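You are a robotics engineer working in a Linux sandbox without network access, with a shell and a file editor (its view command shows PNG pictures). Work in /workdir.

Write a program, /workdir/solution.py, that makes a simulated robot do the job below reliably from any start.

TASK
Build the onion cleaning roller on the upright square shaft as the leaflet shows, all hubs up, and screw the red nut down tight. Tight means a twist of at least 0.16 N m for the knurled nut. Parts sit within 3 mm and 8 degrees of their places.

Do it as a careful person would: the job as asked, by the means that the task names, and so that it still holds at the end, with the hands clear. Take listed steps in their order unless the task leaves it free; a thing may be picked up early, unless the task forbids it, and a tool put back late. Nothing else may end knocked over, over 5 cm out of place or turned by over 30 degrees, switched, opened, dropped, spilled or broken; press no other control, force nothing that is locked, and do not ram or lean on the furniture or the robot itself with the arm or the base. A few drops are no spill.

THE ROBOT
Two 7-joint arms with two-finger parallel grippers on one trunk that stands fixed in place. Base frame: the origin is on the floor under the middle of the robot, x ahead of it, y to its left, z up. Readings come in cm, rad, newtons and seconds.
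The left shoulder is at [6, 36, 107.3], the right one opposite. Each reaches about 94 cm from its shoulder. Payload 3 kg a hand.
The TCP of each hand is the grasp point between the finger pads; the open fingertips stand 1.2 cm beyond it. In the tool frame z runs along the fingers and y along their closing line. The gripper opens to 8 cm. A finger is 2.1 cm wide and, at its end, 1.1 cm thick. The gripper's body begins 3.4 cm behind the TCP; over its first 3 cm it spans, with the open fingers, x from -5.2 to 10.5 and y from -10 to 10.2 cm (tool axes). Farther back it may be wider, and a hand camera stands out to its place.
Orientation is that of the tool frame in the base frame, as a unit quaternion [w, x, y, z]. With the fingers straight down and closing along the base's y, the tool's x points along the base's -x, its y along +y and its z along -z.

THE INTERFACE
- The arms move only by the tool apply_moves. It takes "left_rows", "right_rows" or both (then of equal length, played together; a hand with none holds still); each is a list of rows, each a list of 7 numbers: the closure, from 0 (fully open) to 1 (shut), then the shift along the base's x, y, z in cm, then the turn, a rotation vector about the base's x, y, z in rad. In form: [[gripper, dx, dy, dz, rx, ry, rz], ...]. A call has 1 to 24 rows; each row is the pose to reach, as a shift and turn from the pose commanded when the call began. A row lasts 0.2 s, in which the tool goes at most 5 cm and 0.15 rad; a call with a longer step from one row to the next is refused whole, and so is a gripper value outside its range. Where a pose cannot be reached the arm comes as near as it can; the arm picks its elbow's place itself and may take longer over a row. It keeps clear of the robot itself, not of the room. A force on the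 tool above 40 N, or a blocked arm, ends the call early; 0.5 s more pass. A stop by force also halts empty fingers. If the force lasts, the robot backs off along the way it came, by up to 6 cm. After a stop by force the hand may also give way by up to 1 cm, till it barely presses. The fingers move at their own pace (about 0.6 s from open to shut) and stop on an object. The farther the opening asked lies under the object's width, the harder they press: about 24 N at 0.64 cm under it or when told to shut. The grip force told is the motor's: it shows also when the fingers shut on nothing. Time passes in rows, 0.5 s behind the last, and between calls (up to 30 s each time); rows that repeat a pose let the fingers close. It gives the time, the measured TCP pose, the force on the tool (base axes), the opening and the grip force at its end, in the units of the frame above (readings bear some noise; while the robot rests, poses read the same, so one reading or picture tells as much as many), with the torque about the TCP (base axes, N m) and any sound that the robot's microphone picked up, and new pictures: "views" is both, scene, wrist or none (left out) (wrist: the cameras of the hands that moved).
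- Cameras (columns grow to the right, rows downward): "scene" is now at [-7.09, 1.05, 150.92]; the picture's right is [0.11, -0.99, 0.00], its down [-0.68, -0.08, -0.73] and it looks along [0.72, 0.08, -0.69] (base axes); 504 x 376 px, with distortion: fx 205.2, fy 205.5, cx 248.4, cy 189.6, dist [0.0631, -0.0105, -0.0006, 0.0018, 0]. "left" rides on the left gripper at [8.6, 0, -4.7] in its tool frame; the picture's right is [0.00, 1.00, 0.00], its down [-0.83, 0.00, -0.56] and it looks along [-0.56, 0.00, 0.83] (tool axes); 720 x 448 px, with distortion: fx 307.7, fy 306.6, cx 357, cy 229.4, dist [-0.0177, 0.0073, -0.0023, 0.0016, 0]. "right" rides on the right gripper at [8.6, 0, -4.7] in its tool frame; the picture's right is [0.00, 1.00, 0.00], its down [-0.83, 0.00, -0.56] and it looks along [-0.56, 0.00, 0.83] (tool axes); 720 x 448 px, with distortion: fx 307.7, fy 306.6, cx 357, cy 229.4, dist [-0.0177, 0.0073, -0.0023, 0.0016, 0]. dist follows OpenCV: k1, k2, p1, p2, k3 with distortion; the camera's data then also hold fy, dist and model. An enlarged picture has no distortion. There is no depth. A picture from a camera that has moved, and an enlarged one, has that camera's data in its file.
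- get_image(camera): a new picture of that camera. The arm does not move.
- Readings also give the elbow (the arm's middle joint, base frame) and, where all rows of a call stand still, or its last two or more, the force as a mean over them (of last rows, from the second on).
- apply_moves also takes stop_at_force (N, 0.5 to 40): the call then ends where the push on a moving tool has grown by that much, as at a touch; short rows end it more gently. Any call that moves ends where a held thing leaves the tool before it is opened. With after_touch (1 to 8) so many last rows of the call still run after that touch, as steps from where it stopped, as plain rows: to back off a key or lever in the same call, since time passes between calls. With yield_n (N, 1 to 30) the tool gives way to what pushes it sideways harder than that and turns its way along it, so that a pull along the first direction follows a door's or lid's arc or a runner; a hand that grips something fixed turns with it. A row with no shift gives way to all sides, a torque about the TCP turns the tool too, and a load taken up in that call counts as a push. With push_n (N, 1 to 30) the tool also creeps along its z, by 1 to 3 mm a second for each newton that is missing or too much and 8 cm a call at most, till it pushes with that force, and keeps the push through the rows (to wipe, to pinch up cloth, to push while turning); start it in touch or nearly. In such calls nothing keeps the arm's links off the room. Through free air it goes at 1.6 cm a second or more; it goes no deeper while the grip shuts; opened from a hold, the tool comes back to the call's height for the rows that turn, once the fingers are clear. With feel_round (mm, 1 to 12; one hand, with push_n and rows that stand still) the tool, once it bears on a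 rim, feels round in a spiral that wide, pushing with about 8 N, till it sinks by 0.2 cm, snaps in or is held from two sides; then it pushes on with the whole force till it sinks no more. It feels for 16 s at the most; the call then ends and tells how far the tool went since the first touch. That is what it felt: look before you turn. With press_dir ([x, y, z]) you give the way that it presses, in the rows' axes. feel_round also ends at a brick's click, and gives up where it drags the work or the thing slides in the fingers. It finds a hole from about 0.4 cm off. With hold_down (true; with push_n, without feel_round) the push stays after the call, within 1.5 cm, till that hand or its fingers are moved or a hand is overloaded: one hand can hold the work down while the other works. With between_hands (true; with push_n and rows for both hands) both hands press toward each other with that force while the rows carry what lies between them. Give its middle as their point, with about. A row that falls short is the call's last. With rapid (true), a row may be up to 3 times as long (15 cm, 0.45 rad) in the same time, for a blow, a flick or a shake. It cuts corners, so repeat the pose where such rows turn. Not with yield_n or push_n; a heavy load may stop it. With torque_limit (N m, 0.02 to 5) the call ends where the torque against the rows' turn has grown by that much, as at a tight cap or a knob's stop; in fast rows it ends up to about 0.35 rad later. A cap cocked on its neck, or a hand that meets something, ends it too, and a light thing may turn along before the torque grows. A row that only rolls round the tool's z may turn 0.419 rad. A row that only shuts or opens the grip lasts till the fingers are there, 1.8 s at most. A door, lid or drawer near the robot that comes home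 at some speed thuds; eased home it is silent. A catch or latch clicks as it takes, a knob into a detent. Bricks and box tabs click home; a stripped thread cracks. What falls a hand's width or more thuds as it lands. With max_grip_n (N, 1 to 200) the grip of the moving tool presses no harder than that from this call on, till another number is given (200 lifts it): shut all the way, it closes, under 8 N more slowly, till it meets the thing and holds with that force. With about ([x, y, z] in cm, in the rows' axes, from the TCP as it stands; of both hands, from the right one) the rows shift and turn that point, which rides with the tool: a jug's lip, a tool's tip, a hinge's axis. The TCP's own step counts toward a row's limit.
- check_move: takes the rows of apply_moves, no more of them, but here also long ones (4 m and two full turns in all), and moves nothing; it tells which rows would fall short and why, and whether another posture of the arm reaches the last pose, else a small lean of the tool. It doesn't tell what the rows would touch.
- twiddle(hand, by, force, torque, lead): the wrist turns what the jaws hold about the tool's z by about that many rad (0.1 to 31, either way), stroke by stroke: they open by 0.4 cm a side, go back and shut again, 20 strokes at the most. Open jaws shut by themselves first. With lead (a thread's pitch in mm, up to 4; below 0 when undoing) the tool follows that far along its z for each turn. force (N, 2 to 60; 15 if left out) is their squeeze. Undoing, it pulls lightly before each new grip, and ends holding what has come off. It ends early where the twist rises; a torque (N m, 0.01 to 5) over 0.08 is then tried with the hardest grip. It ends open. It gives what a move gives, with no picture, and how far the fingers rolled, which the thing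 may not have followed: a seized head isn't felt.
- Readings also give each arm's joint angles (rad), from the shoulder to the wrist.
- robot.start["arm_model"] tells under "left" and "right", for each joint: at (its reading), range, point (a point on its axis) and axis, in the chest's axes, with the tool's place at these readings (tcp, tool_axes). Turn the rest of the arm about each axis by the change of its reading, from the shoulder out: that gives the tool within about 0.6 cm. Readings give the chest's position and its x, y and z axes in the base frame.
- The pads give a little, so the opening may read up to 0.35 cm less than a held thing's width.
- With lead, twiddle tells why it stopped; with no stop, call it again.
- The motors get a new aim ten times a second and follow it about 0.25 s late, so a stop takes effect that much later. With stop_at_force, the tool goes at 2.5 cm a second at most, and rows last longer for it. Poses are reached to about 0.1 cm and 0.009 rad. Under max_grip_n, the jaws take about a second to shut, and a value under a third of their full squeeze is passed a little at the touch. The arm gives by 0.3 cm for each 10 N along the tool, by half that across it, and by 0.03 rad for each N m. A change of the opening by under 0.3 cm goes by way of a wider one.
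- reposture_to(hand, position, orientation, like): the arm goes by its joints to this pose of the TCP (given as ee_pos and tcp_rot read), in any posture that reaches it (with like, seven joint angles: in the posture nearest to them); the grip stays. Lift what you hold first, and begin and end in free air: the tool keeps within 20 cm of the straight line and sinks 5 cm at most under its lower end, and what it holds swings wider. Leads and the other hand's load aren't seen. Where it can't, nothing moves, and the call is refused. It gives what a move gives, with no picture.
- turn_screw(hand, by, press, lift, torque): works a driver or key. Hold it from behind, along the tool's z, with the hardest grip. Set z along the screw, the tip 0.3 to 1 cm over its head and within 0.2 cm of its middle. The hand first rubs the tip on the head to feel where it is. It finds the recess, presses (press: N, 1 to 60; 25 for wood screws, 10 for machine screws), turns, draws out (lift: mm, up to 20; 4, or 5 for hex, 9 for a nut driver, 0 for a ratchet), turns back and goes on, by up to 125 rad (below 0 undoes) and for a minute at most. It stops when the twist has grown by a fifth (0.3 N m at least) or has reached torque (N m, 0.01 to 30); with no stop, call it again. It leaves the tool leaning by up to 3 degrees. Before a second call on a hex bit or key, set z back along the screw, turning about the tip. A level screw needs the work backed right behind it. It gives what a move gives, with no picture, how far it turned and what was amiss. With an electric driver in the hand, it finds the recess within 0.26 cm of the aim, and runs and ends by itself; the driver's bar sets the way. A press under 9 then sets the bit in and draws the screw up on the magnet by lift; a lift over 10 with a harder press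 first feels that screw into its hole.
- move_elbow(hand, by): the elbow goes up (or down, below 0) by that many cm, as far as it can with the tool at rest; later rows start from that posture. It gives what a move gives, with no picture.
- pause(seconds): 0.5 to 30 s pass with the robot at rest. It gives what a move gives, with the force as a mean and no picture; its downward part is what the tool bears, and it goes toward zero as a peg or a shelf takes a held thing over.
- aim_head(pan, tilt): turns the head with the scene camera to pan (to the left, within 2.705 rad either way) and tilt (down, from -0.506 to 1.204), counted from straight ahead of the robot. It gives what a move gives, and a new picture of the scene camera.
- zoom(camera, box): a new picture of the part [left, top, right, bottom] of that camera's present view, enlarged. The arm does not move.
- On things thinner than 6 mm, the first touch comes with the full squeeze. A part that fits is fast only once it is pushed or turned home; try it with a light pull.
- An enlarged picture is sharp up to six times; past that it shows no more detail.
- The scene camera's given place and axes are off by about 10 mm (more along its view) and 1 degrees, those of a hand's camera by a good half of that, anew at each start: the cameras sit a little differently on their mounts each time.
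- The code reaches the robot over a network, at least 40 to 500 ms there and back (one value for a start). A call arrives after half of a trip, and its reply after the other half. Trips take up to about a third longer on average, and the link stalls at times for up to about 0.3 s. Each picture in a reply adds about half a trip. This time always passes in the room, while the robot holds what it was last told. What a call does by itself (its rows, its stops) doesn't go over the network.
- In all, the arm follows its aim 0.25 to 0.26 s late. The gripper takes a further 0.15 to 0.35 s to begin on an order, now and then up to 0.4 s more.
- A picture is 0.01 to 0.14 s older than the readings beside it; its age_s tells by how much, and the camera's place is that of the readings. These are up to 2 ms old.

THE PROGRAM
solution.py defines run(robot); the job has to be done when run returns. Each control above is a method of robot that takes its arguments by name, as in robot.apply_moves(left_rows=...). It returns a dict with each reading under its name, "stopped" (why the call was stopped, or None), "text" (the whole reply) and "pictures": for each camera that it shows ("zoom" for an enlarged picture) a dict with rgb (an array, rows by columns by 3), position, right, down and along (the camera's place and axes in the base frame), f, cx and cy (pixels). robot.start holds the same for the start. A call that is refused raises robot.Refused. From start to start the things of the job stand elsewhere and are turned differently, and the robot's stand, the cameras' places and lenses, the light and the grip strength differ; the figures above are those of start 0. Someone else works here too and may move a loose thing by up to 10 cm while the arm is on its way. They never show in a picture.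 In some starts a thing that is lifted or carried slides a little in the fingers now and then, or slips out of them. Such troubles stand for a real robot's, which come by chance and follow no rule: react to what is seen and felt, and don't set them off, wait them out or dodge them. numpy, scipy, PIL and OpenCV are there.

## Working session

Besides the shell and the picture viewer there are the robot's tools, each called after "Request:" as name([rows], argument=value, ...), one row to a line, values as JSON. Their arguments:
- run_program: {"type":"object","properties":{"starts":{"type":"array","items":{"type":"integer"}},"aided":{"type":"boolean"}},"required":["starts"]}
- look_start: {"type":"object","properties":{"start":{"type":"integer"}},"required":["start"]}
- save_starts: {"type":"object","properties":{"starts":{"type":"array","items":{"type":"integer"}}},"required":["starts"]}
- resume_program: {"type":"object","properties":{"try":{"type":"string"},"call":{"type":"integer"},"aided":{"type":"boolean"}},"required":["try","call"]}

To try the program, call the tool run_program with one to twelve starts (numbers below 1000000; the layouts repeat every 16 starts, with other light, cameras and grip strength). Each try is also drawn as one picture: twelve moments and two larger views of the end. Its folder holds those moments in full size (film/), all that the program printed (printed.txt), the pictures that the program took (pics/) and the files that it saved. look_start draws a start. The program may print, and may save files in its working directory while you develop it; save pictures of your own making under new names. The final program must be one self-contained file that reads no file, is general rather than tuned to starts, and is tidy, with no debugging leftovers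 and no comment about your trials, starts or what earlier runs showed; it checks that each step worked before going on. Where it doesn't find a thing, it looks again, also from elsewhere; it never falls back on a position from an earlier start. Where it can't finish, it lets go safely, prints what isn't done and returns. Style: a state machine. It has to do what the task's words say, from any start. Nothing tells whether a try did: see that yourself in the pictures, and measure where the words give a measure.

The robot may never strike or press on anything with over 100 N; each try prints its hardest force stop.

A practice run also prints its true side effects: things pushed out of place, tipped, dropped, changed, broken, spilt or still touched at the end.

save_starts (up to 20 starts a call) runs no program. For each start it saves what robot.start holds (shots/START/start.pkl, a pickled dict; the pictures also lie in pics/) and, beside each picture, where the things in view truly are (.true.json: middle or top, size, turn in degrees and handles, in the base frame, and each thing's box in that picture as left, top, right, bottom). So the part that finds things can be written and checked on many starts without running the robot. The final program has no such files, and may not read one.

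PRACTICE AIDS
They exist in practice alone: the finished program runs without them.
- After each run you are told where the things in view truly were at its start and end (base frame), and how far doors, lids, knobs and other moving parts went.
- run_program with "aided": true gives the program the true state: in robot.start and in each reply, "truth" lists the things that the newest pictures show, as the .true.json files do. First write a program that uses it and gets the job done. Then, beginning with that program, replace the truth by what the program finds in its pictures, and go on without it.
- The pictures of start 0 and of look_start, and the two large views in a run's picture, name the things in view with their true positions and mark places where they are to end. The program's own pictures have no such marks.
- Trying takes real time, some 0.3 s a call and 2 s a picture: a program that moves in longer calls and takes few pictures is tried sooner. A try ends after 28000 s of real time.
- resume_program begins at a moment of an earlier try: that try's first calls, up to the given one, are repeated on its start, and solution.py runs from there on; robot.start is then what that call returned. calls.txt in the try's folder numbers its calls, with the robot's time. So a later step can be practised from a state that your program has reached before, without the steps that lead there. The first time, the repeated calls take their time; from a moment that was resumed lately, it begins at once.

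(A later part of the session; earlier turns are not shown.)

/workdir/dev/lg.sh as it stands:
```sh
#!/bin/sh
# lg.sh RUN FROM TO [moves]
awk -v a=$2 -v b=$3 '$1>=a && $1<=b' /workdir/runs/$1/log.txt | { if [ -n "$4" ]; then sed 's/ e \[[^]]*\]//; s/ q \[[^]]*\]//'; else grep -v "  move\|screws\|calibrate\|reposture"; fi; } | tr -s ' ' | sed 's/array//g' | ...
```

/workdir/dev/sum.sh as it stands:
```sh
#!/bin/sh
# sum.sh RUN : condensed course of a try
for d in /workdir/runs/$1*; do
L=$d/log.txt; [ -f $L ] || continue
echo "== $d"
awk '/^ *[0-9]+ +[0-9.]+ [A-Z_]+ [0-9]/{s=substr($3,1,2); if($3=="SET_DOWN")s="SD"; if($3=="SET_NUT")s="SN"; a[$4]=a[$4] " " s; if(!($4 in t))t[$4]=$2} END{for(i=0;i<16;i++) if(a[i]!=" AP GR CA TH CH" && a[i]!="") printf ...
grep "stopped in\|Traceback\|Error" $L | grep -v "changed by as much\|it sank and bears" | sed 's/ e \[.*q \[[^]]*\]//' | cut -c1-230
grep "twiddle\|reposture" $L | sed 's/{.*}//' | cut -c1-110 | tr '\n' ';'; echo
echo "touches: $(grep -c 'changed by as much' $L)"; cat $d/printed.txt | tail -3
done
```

```bash
cd /workdir; dev/sum.sh 033 | grep -v "^touches\|^$\|^calls\|twiddle" | sed 's/AP GR CA TH CH/ok/g; s/; the commanded.*//' | tr -s ' ' | cut -c1-520; a=$(grep -m1 "APPROACH 11" runs/033_start158/log.txt | awk '{print $1}'); W=150 dev/lg.sh 033_start158 $a $((a+32)) m | grep -v "plan 0 / [0-9] None" | sed 's/ moved \[[^]]*\]//' | uniq -f2
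```

```text
== /workdir/runs/033_start122
0(0): FI SU ok | 15(663): AP GR CA SN TI CH | 
== /workdir/runs/033_start123
0(0): FI SU ok | 15(681): AP GR CA SN TI CH | 
== /workdir/runs/033_start124
0(0): FI SU ok | 15(732): AP GR CA SN TI CH | 
== /workdir/runs/033_start125
0(0): FI SU ok | 5(266): AP GR CA CA CH CH SU ok | 10(524): AP GR CA CA CH CH SU ok | 13(706): AP SU ok | 15(803): AP GR CA SN TI CH | 
 123 290.9 move right 18 {} [65.17, -2.56, 104.28] stopped in row 13 (right hand): the held thing left the tool
 231 549.3 move left 21 {} [74.96, 29.02, 104.56] stopped in row 11 (left hand): the held thing left the tool
== /workdir/runs/033_start142
0(0): FI SU ok | 4(206): AP AP DR ok | 8(424): AP AP DR DR AP AP DR DR DR AP AP DR DR DR AP AP DR DR DR AP AP DR DR DR AP AP DR DR DR AP AP DR DR DR AP AP DR ok | 15(1513): AP GR CA SN TI CH | 
== /workdir/runs/033_start158
0(0): FI SU ok | 1(87): AP GR CA CA CH CH SU AP DR DR DR AP AP DR DR DR DR ok | 4(551): AP AP DR AP AP DR ok | 7(791): AP ok | 8(832): AP AP DR DR AP AP DR DR DR AP AP DR ok | 11(1165): AP AP DR DR DR AP AP DR DR DR DR DR DR DR DR SU AP AP DR DR DR DR DR DR DR DR SU AP AP DR DR DR DR DR | 
 43 106.4 move right 17 {} [63.93, -17.42, 103.19] stopped in row 16 (right hand): the held thing left the tool
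 308 1057.7 move right 19 {} [80.68, -27.99, 78.13] stopped in row 4 (right hand): the arm was blocked
 2 12.4 reposture_to None t: 12.4; 59 141.4 reposture_to None t: 141.4; 84 257.1 reposture_to None t: 257.1; 104 358.0 reposture_to None t: 358.0; 260 838.7 reposture_to None t: 838.7; 358 1172.5 reposture_to None t: 1172.5 | stops so far: 1; 397 1467.7 reposture_to None t: 1467.7 | stops so far: 1; 422 1649.3 reposture_to None t: 1649.3 | stops so far: 1; 431 1732.8 reposture_to None t: 1732.8 | stops so far: 1; 456 1973.7 reposture_to None t: 1973.7 | stops so far: 1;
Not done: drag did not succeed. Still to fit: end flange, ball bearing, white spacer, drive pulley, knurled nut.
== /workdir/runs/033_start174
0(0): FI SU ok | 4(186): AP AP DR ok | 7(364): AP ok | 8(408): AP AP DR DR AP AP DR DR DR AP AP DR DR DR AP AP DR ok | 15(1013): AP GR CA SN TI CH | 
== /workdir/runs/033_start190
0(0): FI SU ok | 4(197): AP AP DR ok | 5(309): AP AP ok | 8(425): AP AP DR DR AP AP DR DR DR AP AP DR DR DR AP AP DR ok | 15(1040): AP GR CA SN TI CH | 
 356 1165.4 fit blue star place [ 64.03 -17.47 90.33] turn [ 0. 0. -0.33] score 0.60 2.0
 356 1165.4 colour 1.0
 356 1165.4 APPROACH 11 end flange
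 357 1171.3 move right 9 {} [55.01, -35.9, 116.35] F [0.5, 0.3, 0.3] w 4.65 
 358 1172.5 reposture_to {'hand': 'right', 'position': [55.00125, -35.996249999999996, 116.36508576673081], 'orientation': [0.0002500988765021186, 0.0
 359 1174.2 move right 6 {} [43.9, -35.91, 116.32] F [0.5, 0.0, 0.6] w 4.65 
 359 1174.2 APPROACH 11 end flange
 359 1174.2 DRAG 11 end flange
 359 1174.2 plan 105 / 150 (1.5, ([ 61.99, -24.56, 99.32, -0.93, 0. , 0.6 ]))
 360 1180.2 move right 18 {} [62.15, -24.58, 99.25] F [0.1, 0.5, 0.3] w 8.01 
 361 1180.2 parts [('end', 59.4, -21.2, 0.67)] 0.3
 361 1180.2 fit end flange place [ 59.34 -20.96 73.97] turn [ 0. 0. 14.47] score 0.55 1.7
 361 1180.2 fit end flange place [ 59.23 -21.04 74.43] turn [-3.76 5.98 12.97] score 0.57 1.7
 361 1180.2 plan 3 / 5 (1.33, ([ 64.05, -17.43, 96.1 , -0.13, 0. , 0. ]))
 361 1180.2 plan 0 / 1168 None
 361 1180.2 plan 3 / 5 (1.33, ([ 64.05, -17.43, 96.1 , -0.28, 0. , 0. ]))
 361 1180.2 plan 0 / 1168 None
 361 1180.2 plan 3 / 5 (1.33, ([ 64.05, -17.43, 96.1 , -0.43, 0. , 0. ]))
 361 1180.2 plan 0 / 1168 None
 361 1180.2 plan 4 / 5 (1.33, ([ 64.05, -17.43, 96.1 , 0.02, 0. , 0. ]))
 361 1180.2 plan 0 / 1168 None
 361 1180.2 plan 3 / 5 (1.33, ([ 64.05, -17.43, 96.1 , -0.43, 0. , 0. ]))
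 361 1180.2 plan 0 / 1168 None
 361 1180.2 plan 4 / 4 (0.94, ([ 64.05, -17.43, 96.1 , 0.32, 0. , 0. ]))
 361 1180.2 plan 0 / 1168 None
 361 1180.2 plan 4 / 5 (0.69, ([ 64.05, -17.43, 96.1 , 0.17, 0. , 0. ]))
 361 1180.2 plan 0 / 1168 None
 361 1180.2 plan 3 / 5 (0.2, ([ 64.05, -17.43, 96.1 , -0.58, 0. , 0. ]))
 361 1180.2 plan 0 / 1168 None
 361 1180.2 plan 4 / 5 (1.33, ([ 64.05, -17.43, 96.1 , 0.62, 0. , 0. ]))
 361 1180.2 plan 0 / 1168 None
 361 1180.2 plan 4 / 5 (0.13, ([ 64.05, -17.43, 96.1 , 0.02, 0. , 0. ]))
 361 1180.2 plan 0 / 1168 None
 361 1180.2 plan 3 / 5 (1.33, ([ 63.84, -17.19, 96.49, 2.27, -0. , 0.75]))
 361 1180.2 plan 0 / 1168 None
 361 1180.2 plan 4 / 5 (1.33, ([ 64.05, -17.43, 96.1 , 0.62, 0. , 0. ]))
 361 1180.2 plan 0 / 1168 None
 361 1180.2 plan 3 / 5 (0.98, ([ 64.05, -17.43, 96.1 , 0.92, 0. , 0. ]))
 361 1180.2 plan 0 / 1168 None
 361 1180.2 plan 3 / 5 (1.33, ([ 64.21, -17.6 , 96.48, -0.81, -0. , 0.6 ]))
 361 1180.2 plan 0 / 1168 None
 361 1180.2 DRAG 11 end flange
 362 1214.4 move right 18 {} [54.98, -36.1, 116.36] F [-0.5, -0.2, 0.6] w 8.01 
 363 1216.2 move right 6 {} [44.14, -35.96, 116.62] F [0.5, 0.3, -0.1] w 8.01 
 363 1216.2 plan 18 / 150 (1.23, ([ 62.2 , -17.45, 99.32, 0.87, 0. , 0.6 ]))
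 364 1221.3 move left 21 {} [62.22, -17.46, 99.38] F [-0.6, -0.8, -0.4] w 8.01 
 365 1221.3 parts [('end', 59.4, -21.1, 0.7)] 0.3
 365 1221.3 fit end flange place [ 59.33 -20.96 74.01] turn [ 0. 0. 14.92] score 0.55 1.8
 365 1221.3 fit end flange place [ 59.23 -21.09 74.62] turn [-5.49 6.67 11.46] score 0.57 1.7
 365 1221.3 plan 4 / 4 (1.33, ([ 63.98, -17.4 , 96.14, 0.07, 0. , -0. ]))
 365 1221.3 plan 0 / 1168 None
 365 1221.3 plan 4 / 5 (1.33, ([ 63.98, -17.4 , 96.14, 0.07, 0. , -0. ]))
 365 1221.3 plan 0 / 1168 None
 365 1221.3 plan 4 / 4 (1.33, ([ 63.98, -17.4 , 96.14, 0.22, 0. , -0. ]))
 365 1221.3 plan 0 / 1168 None
 365 1221.3 plan 4 / 4 (1.33, ([ 63.98, -17.4 , 96.14, 0.07, 0. , -0. ]))
 365 1221.3 plan 0 / 1168 None
 365 1221.3 plan 3 / 5 (1.33, ([ 63.98, -17.4 , 96.14, -0.08, 0. , -0. ]))
 365 1221.3 plan 0 / 1168 None
 365 1221.3 plan 4 / 4 (1.05, ([ 63.98, -17.4 , 96.14, 0.37, 0. , -0. ]))
 365 1221.3 plan 0 / 1168 None
 365 1221.3 plan 4 / 4 (0.77, ([ 63.98, -17.4 , 96.14, 0.22, 0. , -0. ]))
 365 1221.3 plan 0 / 1168 None
 365 1221.3 plan 3 / 5 (0.21, ([ 63.98, -17.4 , 96.14, -0.38, 0. , -0. ]))
 365 1221.3 plan 0 / 1168 None
 365 1221.3 plan 4 / 5 (1.33, ([ 63.98, -17.4 , 96.14, 0.67, 0. , -0. ]))
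 365 1221.3 plan 0 / 1168 None
 365 1221.3 plan 4 / 5 (0.17, ([ 63.98, -17.4 , 96.14, 0.07, 0. , -0. ]))
 365 1221.3 plan 0 / 1168 None
 365 1221.3 plan 3 / 5 (1.33, ([ 63.76, -17.16, 96.54, 2.32, 0. , 0.75]))
 365 1221.3 plan 0 / 1168 None
 365 1221.3 plan 4 / 5 (1.33, ([ 63.98, -17.4 , 96.14, 0.67, 0. , -0. ]))
 365 1221.3 plan 0 / 1168 None
 365 1221.3 plan 3 / 5 (1.17, ([ 63.98, -17.4 , 96.14, 0.97, 0. , -0. ]))
 365 1221.3 plan 0 / 1168 None
 365 1221.3 plan 3 / 5 (1.33, ([ 64.14, -17.56, 96.53, -0.76, 0. , 0.6 ]))
 365 1221.3 plan 0 / 1168 None
 365 1221.3 DRAG 11 end flange
 366 1255.9 move left 20 {} [55.15, 35.9, 116.35] F [0.1, 0.6, 0.3] w 8.01 
 367 1257.7 move left 6 {} [44.05, 35.95, 116.39] F [0.4, -0.1, 0.5] w 8.01 
 367 1257.7 plan 107 / 150 (1.5, ([ 48.07, -19.25, 99.28, -0.33, 0. , 0.6 ]))
 368 1261.2 move right 13 {} [48.09, -19.45, 99.25] F [-0.7, 0.6, -0.7] w 8.01 
 369 1261.2 parts [('ball', 43.9, -17.8, 1.18), ('knurled', 36.0, -25.7, 1.0)] 0.3
 369 1261.2 fit ball bearing place [ 43.96 -17.81 73.97] turn [0. 0. 0.] score 0.88 1.4
 369 1261.2 plan 346 / 1168 (1.49, ([ 36.95, -11.94, 76.12, -0.33, 0. , 0.2 ]))
 370 1268.5 move right 10 {} [37.15, -11.99, 104.17] F [-0.8, -0.5, -0.7] w 8.01 
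 371 1273.0 move right 20 {'stop_at_force': 6} [36.95, -12.01, 94.34] F [0.4, 0.8, 0.1] w 8.01 
 372 1277.7 move right 20 {'stop_at_force': 6} [36.95, -12.0, 84.63] F [-1.1, -0.3, 0.0] w 8.01 
 373 1281.2 move right 15 {'stop_at_force': 6} [36.88, -11.91, 77.62] F [-0.3, 0.4, 0.0] w 8.01 
 374 1285.4 move right 18 {'stop_at_force': 6} [44.77, -13.35, 77.6] F [-0.2, -0.6, 0.2] w 8.01 
 375 1287.4 move right 7 {'stop_at_force': 4} [44.84, -13.42, 76.39] F [0.5, 0.1, 0.1] w 8.01 
 376 1292.5 move right 23 {'push_n': 4, 'press_dir': [0, 0, -1]} [37.08, -12.09, 76.34] F [1.1, 0.4, 4.2] w 8.01 
 377 1296.9 move right 19 {} [36.84, -11.83, 104.2] F [-0.2, -0.2, 0.0] w 8.01 
 377 1296.9 plan 103 / 150 (1.5, ([ 42.78, -20.85, 99.28, -0.93, 0. , 0.6 ]))
 378 1301.1 move right 16 {} [42.73, -20.79, 99.07] F [0.5, 0.5, -0.8] w 8.01 
 379 1301.1 parts [('ball', 36.2, -16.5, 1.19), ('knurled', 35.9, -25.6, 1.0), ('white', 31.8, -10.9, 0.91)] 0.3
 379 1301.1 APPROACH 11 end flange
 380 1307.1 move right 18 {} [54.91, -36.03, 116.39] F [0.4, -0.1, 0.8] w 8.01 
 381 1308.9 move right 6 {} [43.82, -36.18, 116.27] F [-0.9, 1.1, 0.0] w 8.01 
 381 1308.9 APPROACH 11 end flange
 381 1308.9 DRAG 11 end flange
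 381 1308.9 plan 105 / 150 (1.5, ([ 61.92, -24.74, 99.93, -0.93, 0. , 0.6 ]))
 382 1314.7 move right 18 {} [61.88, -24.69, 99.93] F [0.1, -0.9, 0.0] w 8.01 
 383 1314.7 parts [('end', 59.5, -21.3, 0.67)] 0.3
 383 1314.7 fit end flange place [ 59.31 -20.9 73.97] turn [ 0. 0. 11.71] score 0.55 1.6
 383 1314.7 fit end flange place [ 59.21 -21.02 74.52] turn [-6.5 5.42 8.88] score 0.57 1.7
 383 1314.7 plan 3 / 5 (1.33, ([ 64.05, -17.43, 96.1 , -0.09, 0. , 0. ]))
 383 1314.7 plan 0 / 1168 None
 383 1314.7 plan 3 / 5 (1.33, ([ 64.05, -17.43, 96.1 , -0.39, 0. , 0. ]))
 383 1314.7 plan 0 / 1168 None
 383 1314.7 plan 3 / 5 (1.33, ([ 64.05, -17.43, 96.1 , -0.39, 0. , 0. ]))
 383 1314.7 plan 0 / 1168 None
 383 1314.7 plan 4 / 4 (1.33, ([ 64.05, -17.43, 96.1 , 0.06, 0. , 0. ]))
 383 1314.7 plan 0 / 1168 None
 383 1314.7 plan 3 / 5 (1.33, ([ 64.05, -17.43, 96.1 , -0.39, 0. , 0. ]))
 383 1314.7 plan 0 / 1168 None
 383 1314.7 plan 4 / 4 (0.94, ([ 64.05, -17.43, 96.1 , 0.36, 0. , 0. ]))
 383 1314.7 plan 0 / 1168 None
 383 1314.7 plan 4 / 4 (0.7, ([ 64.05, -17.43, 96.1 , 0.21, 0. , 0. ]))
 383 1314.7 plan 0 / 1168 None
 383 1314.7 plan 3 / 5 (0.25, ([ 64.05, -17.43, 96.1 , -0.54, 0. , 0. ]))
 383 1314.7 plan 0 / 1168 None
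 383 1314.7 plan 4 / 5 (1.33, ([ 64.05, -17.43, 96.1 , 0.66, 0. , 0. ]))
 383 1314.7 plan 0 / 1168 None
 383 1314.7 plan 4 / 5 (0.14, ([ 64.05, -17.43, 96.1 , 0.06, 0. , 0. ]))
 383 1314.7 plan 0 / 1168 None
 383 1314.7 plan 3 / 5 (1.33, ([ 63.83, -17.2 , 96.49, 2.31, 0. , 0.75]))
 383 1314.7 plan 0 / 1168 None
 383 1314.7 plan 4 / 5 (1.33, ([ 64.05, -17.43, 96.1 , 0.66, 0. , 0. ]))
 383 1314.7 plan 0 / 1168 None
 383 1314.7 plan 3 / 5 (0.94, ([ 64.05, -17.43, 96.1 , 0.96, 0. , 0. ]))
 383 1314.7 plan 0 / 1168 None
 383 1314.7 plan 4 / 5 (1.33, ([ 64.15, -17.64, 96.48, -1.14, 0. , 0.6 ]))
 383 1314.7 plan 0 / 1168 None
 383 1314.7 DRAG 11 end flange
 384 1348.9 move right 18 {} [54.95, -36.07, 116.39] F [0.2, -0.3, -0.1] w 8.01 
 385 1350.7 move right 6 {} [43.96, -35.99, 116.42] F [0.1, 0.2, 0.1] w 8.01 
 385 1350.7 plan 18 / 150 (1.45, ([ 62.13, -17.61, 99.93, 0.87, 0. , 0.6 ]))
 386 1355.8 move left 21 {} [62.17, -17.59, 99.94] F [-1.0, -0.1, -0.2] w 8.01 
 387 1355.8 parts [('end', 59.4, -21.2, 0.71)] 0.3
 387 1355.8 fit end flange place [ 59.33 -20.96 74.01] turn [ 0. 0. 12.87] score 0.54 1.7
 387 1355.8 fit end flange place [ 59.2 -21.06 74.69] turn [-3.98 7.06 12.06] score 0.57 1.6
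 387 1355.8 plan 4 / 5 (1.33, ([ 63.98, -17.4 , 96.14, 0.05, 0. , -0. ]))
 387 1355.8 plan 0 / 1168 None
 387 1355.8 plan 4 / 5 (1.33, ([ 63.98, -17.4 , 96.14, 0.05, 0. , -0. ]))
 387 1355.8 plan 0 / 1168 None
 387 1355.8 plan 4 / 5 (1.33, ([ 63.98, -17.4 , 96.14, 0.2 , 0. , -0. ]))
 387 1355.8 plan 0 / 1168 None
 387 1355.8 plan 4 / 4 (1.33, ([ 63.98, -17.4 , 96.14, 0.05, 0. , -0. ]))
 387 1355.8 plan 0 / 1168 None
 387 1355.8 plan 3 / 5 (1.33, ([ 63.98, -17.4 , 96.14, -0.1 , 0. , -0. ]))
 387 1355.8 plan 0 / 1168 None
 387 1355.8 plan 4 / 4 (1.05, ([ 63.98, -17.4 , 96.14, 0.35, 0. , -0. ]))
 387 1355.8 plan 0 / 1168 None
 387 1355.8 plan 4 / 4 (0.78, ([ 63.98, -17.4 , 96.14, 0.2 , 0. , -0. ]))
 387 1355.8 plan 0 / 1168 None
 387 1355.8 plan 3 / 5 (0.24, ([ 63.98, -17.4 , 96.14, -0.4 , 0. , -0. ]))
 387 1355.8 plan 0 / 1168 None
 387 1355.8 plan 4 / 5 (1.33, ([ 63.98, -17.4 , 96.14, 0.65, 0. , -0. ]))
 387 1355.8 plan 0 / 1168 None
 387 1355.8 plan 4 / 5 (0.19, ([ 63.98, -17.4 , 96.14, 0.05, 0. , -0. ]))
 387 1355.8 plan 0 / 1168 None
 387 1355.8 plan 3 / 5 (1.33, ([ 63.76, -17.16, 96.54, 2.3 , 0. , 0.75]))
 387 1355.8 plan 0 / 1168 None
 387 1355.8 plan 4 / 5 (1.33, ([ 63.98, -17.4 , 96.14, 0.65, 0. , -0. ]))
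 387 1355.8 plan 0 / 1168 None
 387 1355.8 plan 3 / 5 (1.13, ([ 63.98, -17.4 , 96.14, 0.95, 0. , -0. ]))
 387 1355.8 plan 0 / 1168 None
 387 1355.8 plan 3 / 5 (1.33, ([ 64.14, -17.56, 96.53, -0.77, 0. , 0.6 ]))
 387 1355.8 plan 0 / 1168 None
 387 1355.8 DRAG 11 end flange
 388 1389.0 move left 20 {} [55.18, 35.98, 116.42] F [0.1, -1.3, -0.1] w 8.01 
```

```bash
cd /workdir; ls; wc -l src/*.py; cat build.sh; ls dev; ls tries 2>/dev/null | tail -30
```

```text
build.sh
dev
mont.py
pics
runs
shots
solution.py
src
start0
v
  321 src/10_base.py
  251 src/20_parts.py
  188 src/30_arm.py
  163 src/40_plan.py
  104 src/50_hand.py
  600 src/60_job.py
 1627 total
#!/bin/sh
# build.sh [final]
cd /workdir
python3 - "$1" <<'P'
import sys, glob
s='\n\n'.join(open(f).read().rstrip('\n')+'\n' for f in sorted(glob.glob('src/*.py')))
if sys.argv[1]!='final': s+=open('dev/debug.py').read()
if sys.argv[1] not in ('final',''): s+=open(sys.argv[1]).read()
open('solution.py','w').write(s); compile(s,'solution.py','exec'); print(len(s.splitlines()),'lines')
P
a1.py
a2.py
a3.py
a4.py
a5.py
a6.py
a7.py
a8.py
a9.py
common.py
debug.py
drop.py
e1.py
e2.py
e3.py
ed.py
flip.py
geo.py
kin.py
layouts.pkl
lg.sh
lib.py
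mock.py
mockall.sh
resume.py
resume2.py
show.py
slips.py
src_027
src_031
stop3.py
sum.sh
t1.py
t10.py
t11.py
t12.py
t13.py
t14.py
t15.py
t16.py
t17.py
t18.py
t19.py
t2.py
t20.py
t21.py
t22.py
t23.py
t24.py
t25.py
t26.py
t3.py
t30.py
t31.py
t32.py
t33.py
t34.py
t35.py
t36.py
t37.py
t38.py
t39.py
t4.py
t40.py
t41.py
t42.py
t43.py
t44.py
t45.py
t46.py
t47.py
t48.py
t49.py
t5.py
t50.py
t6.py
t7.py
t8.py
t9.py
x1.py
```

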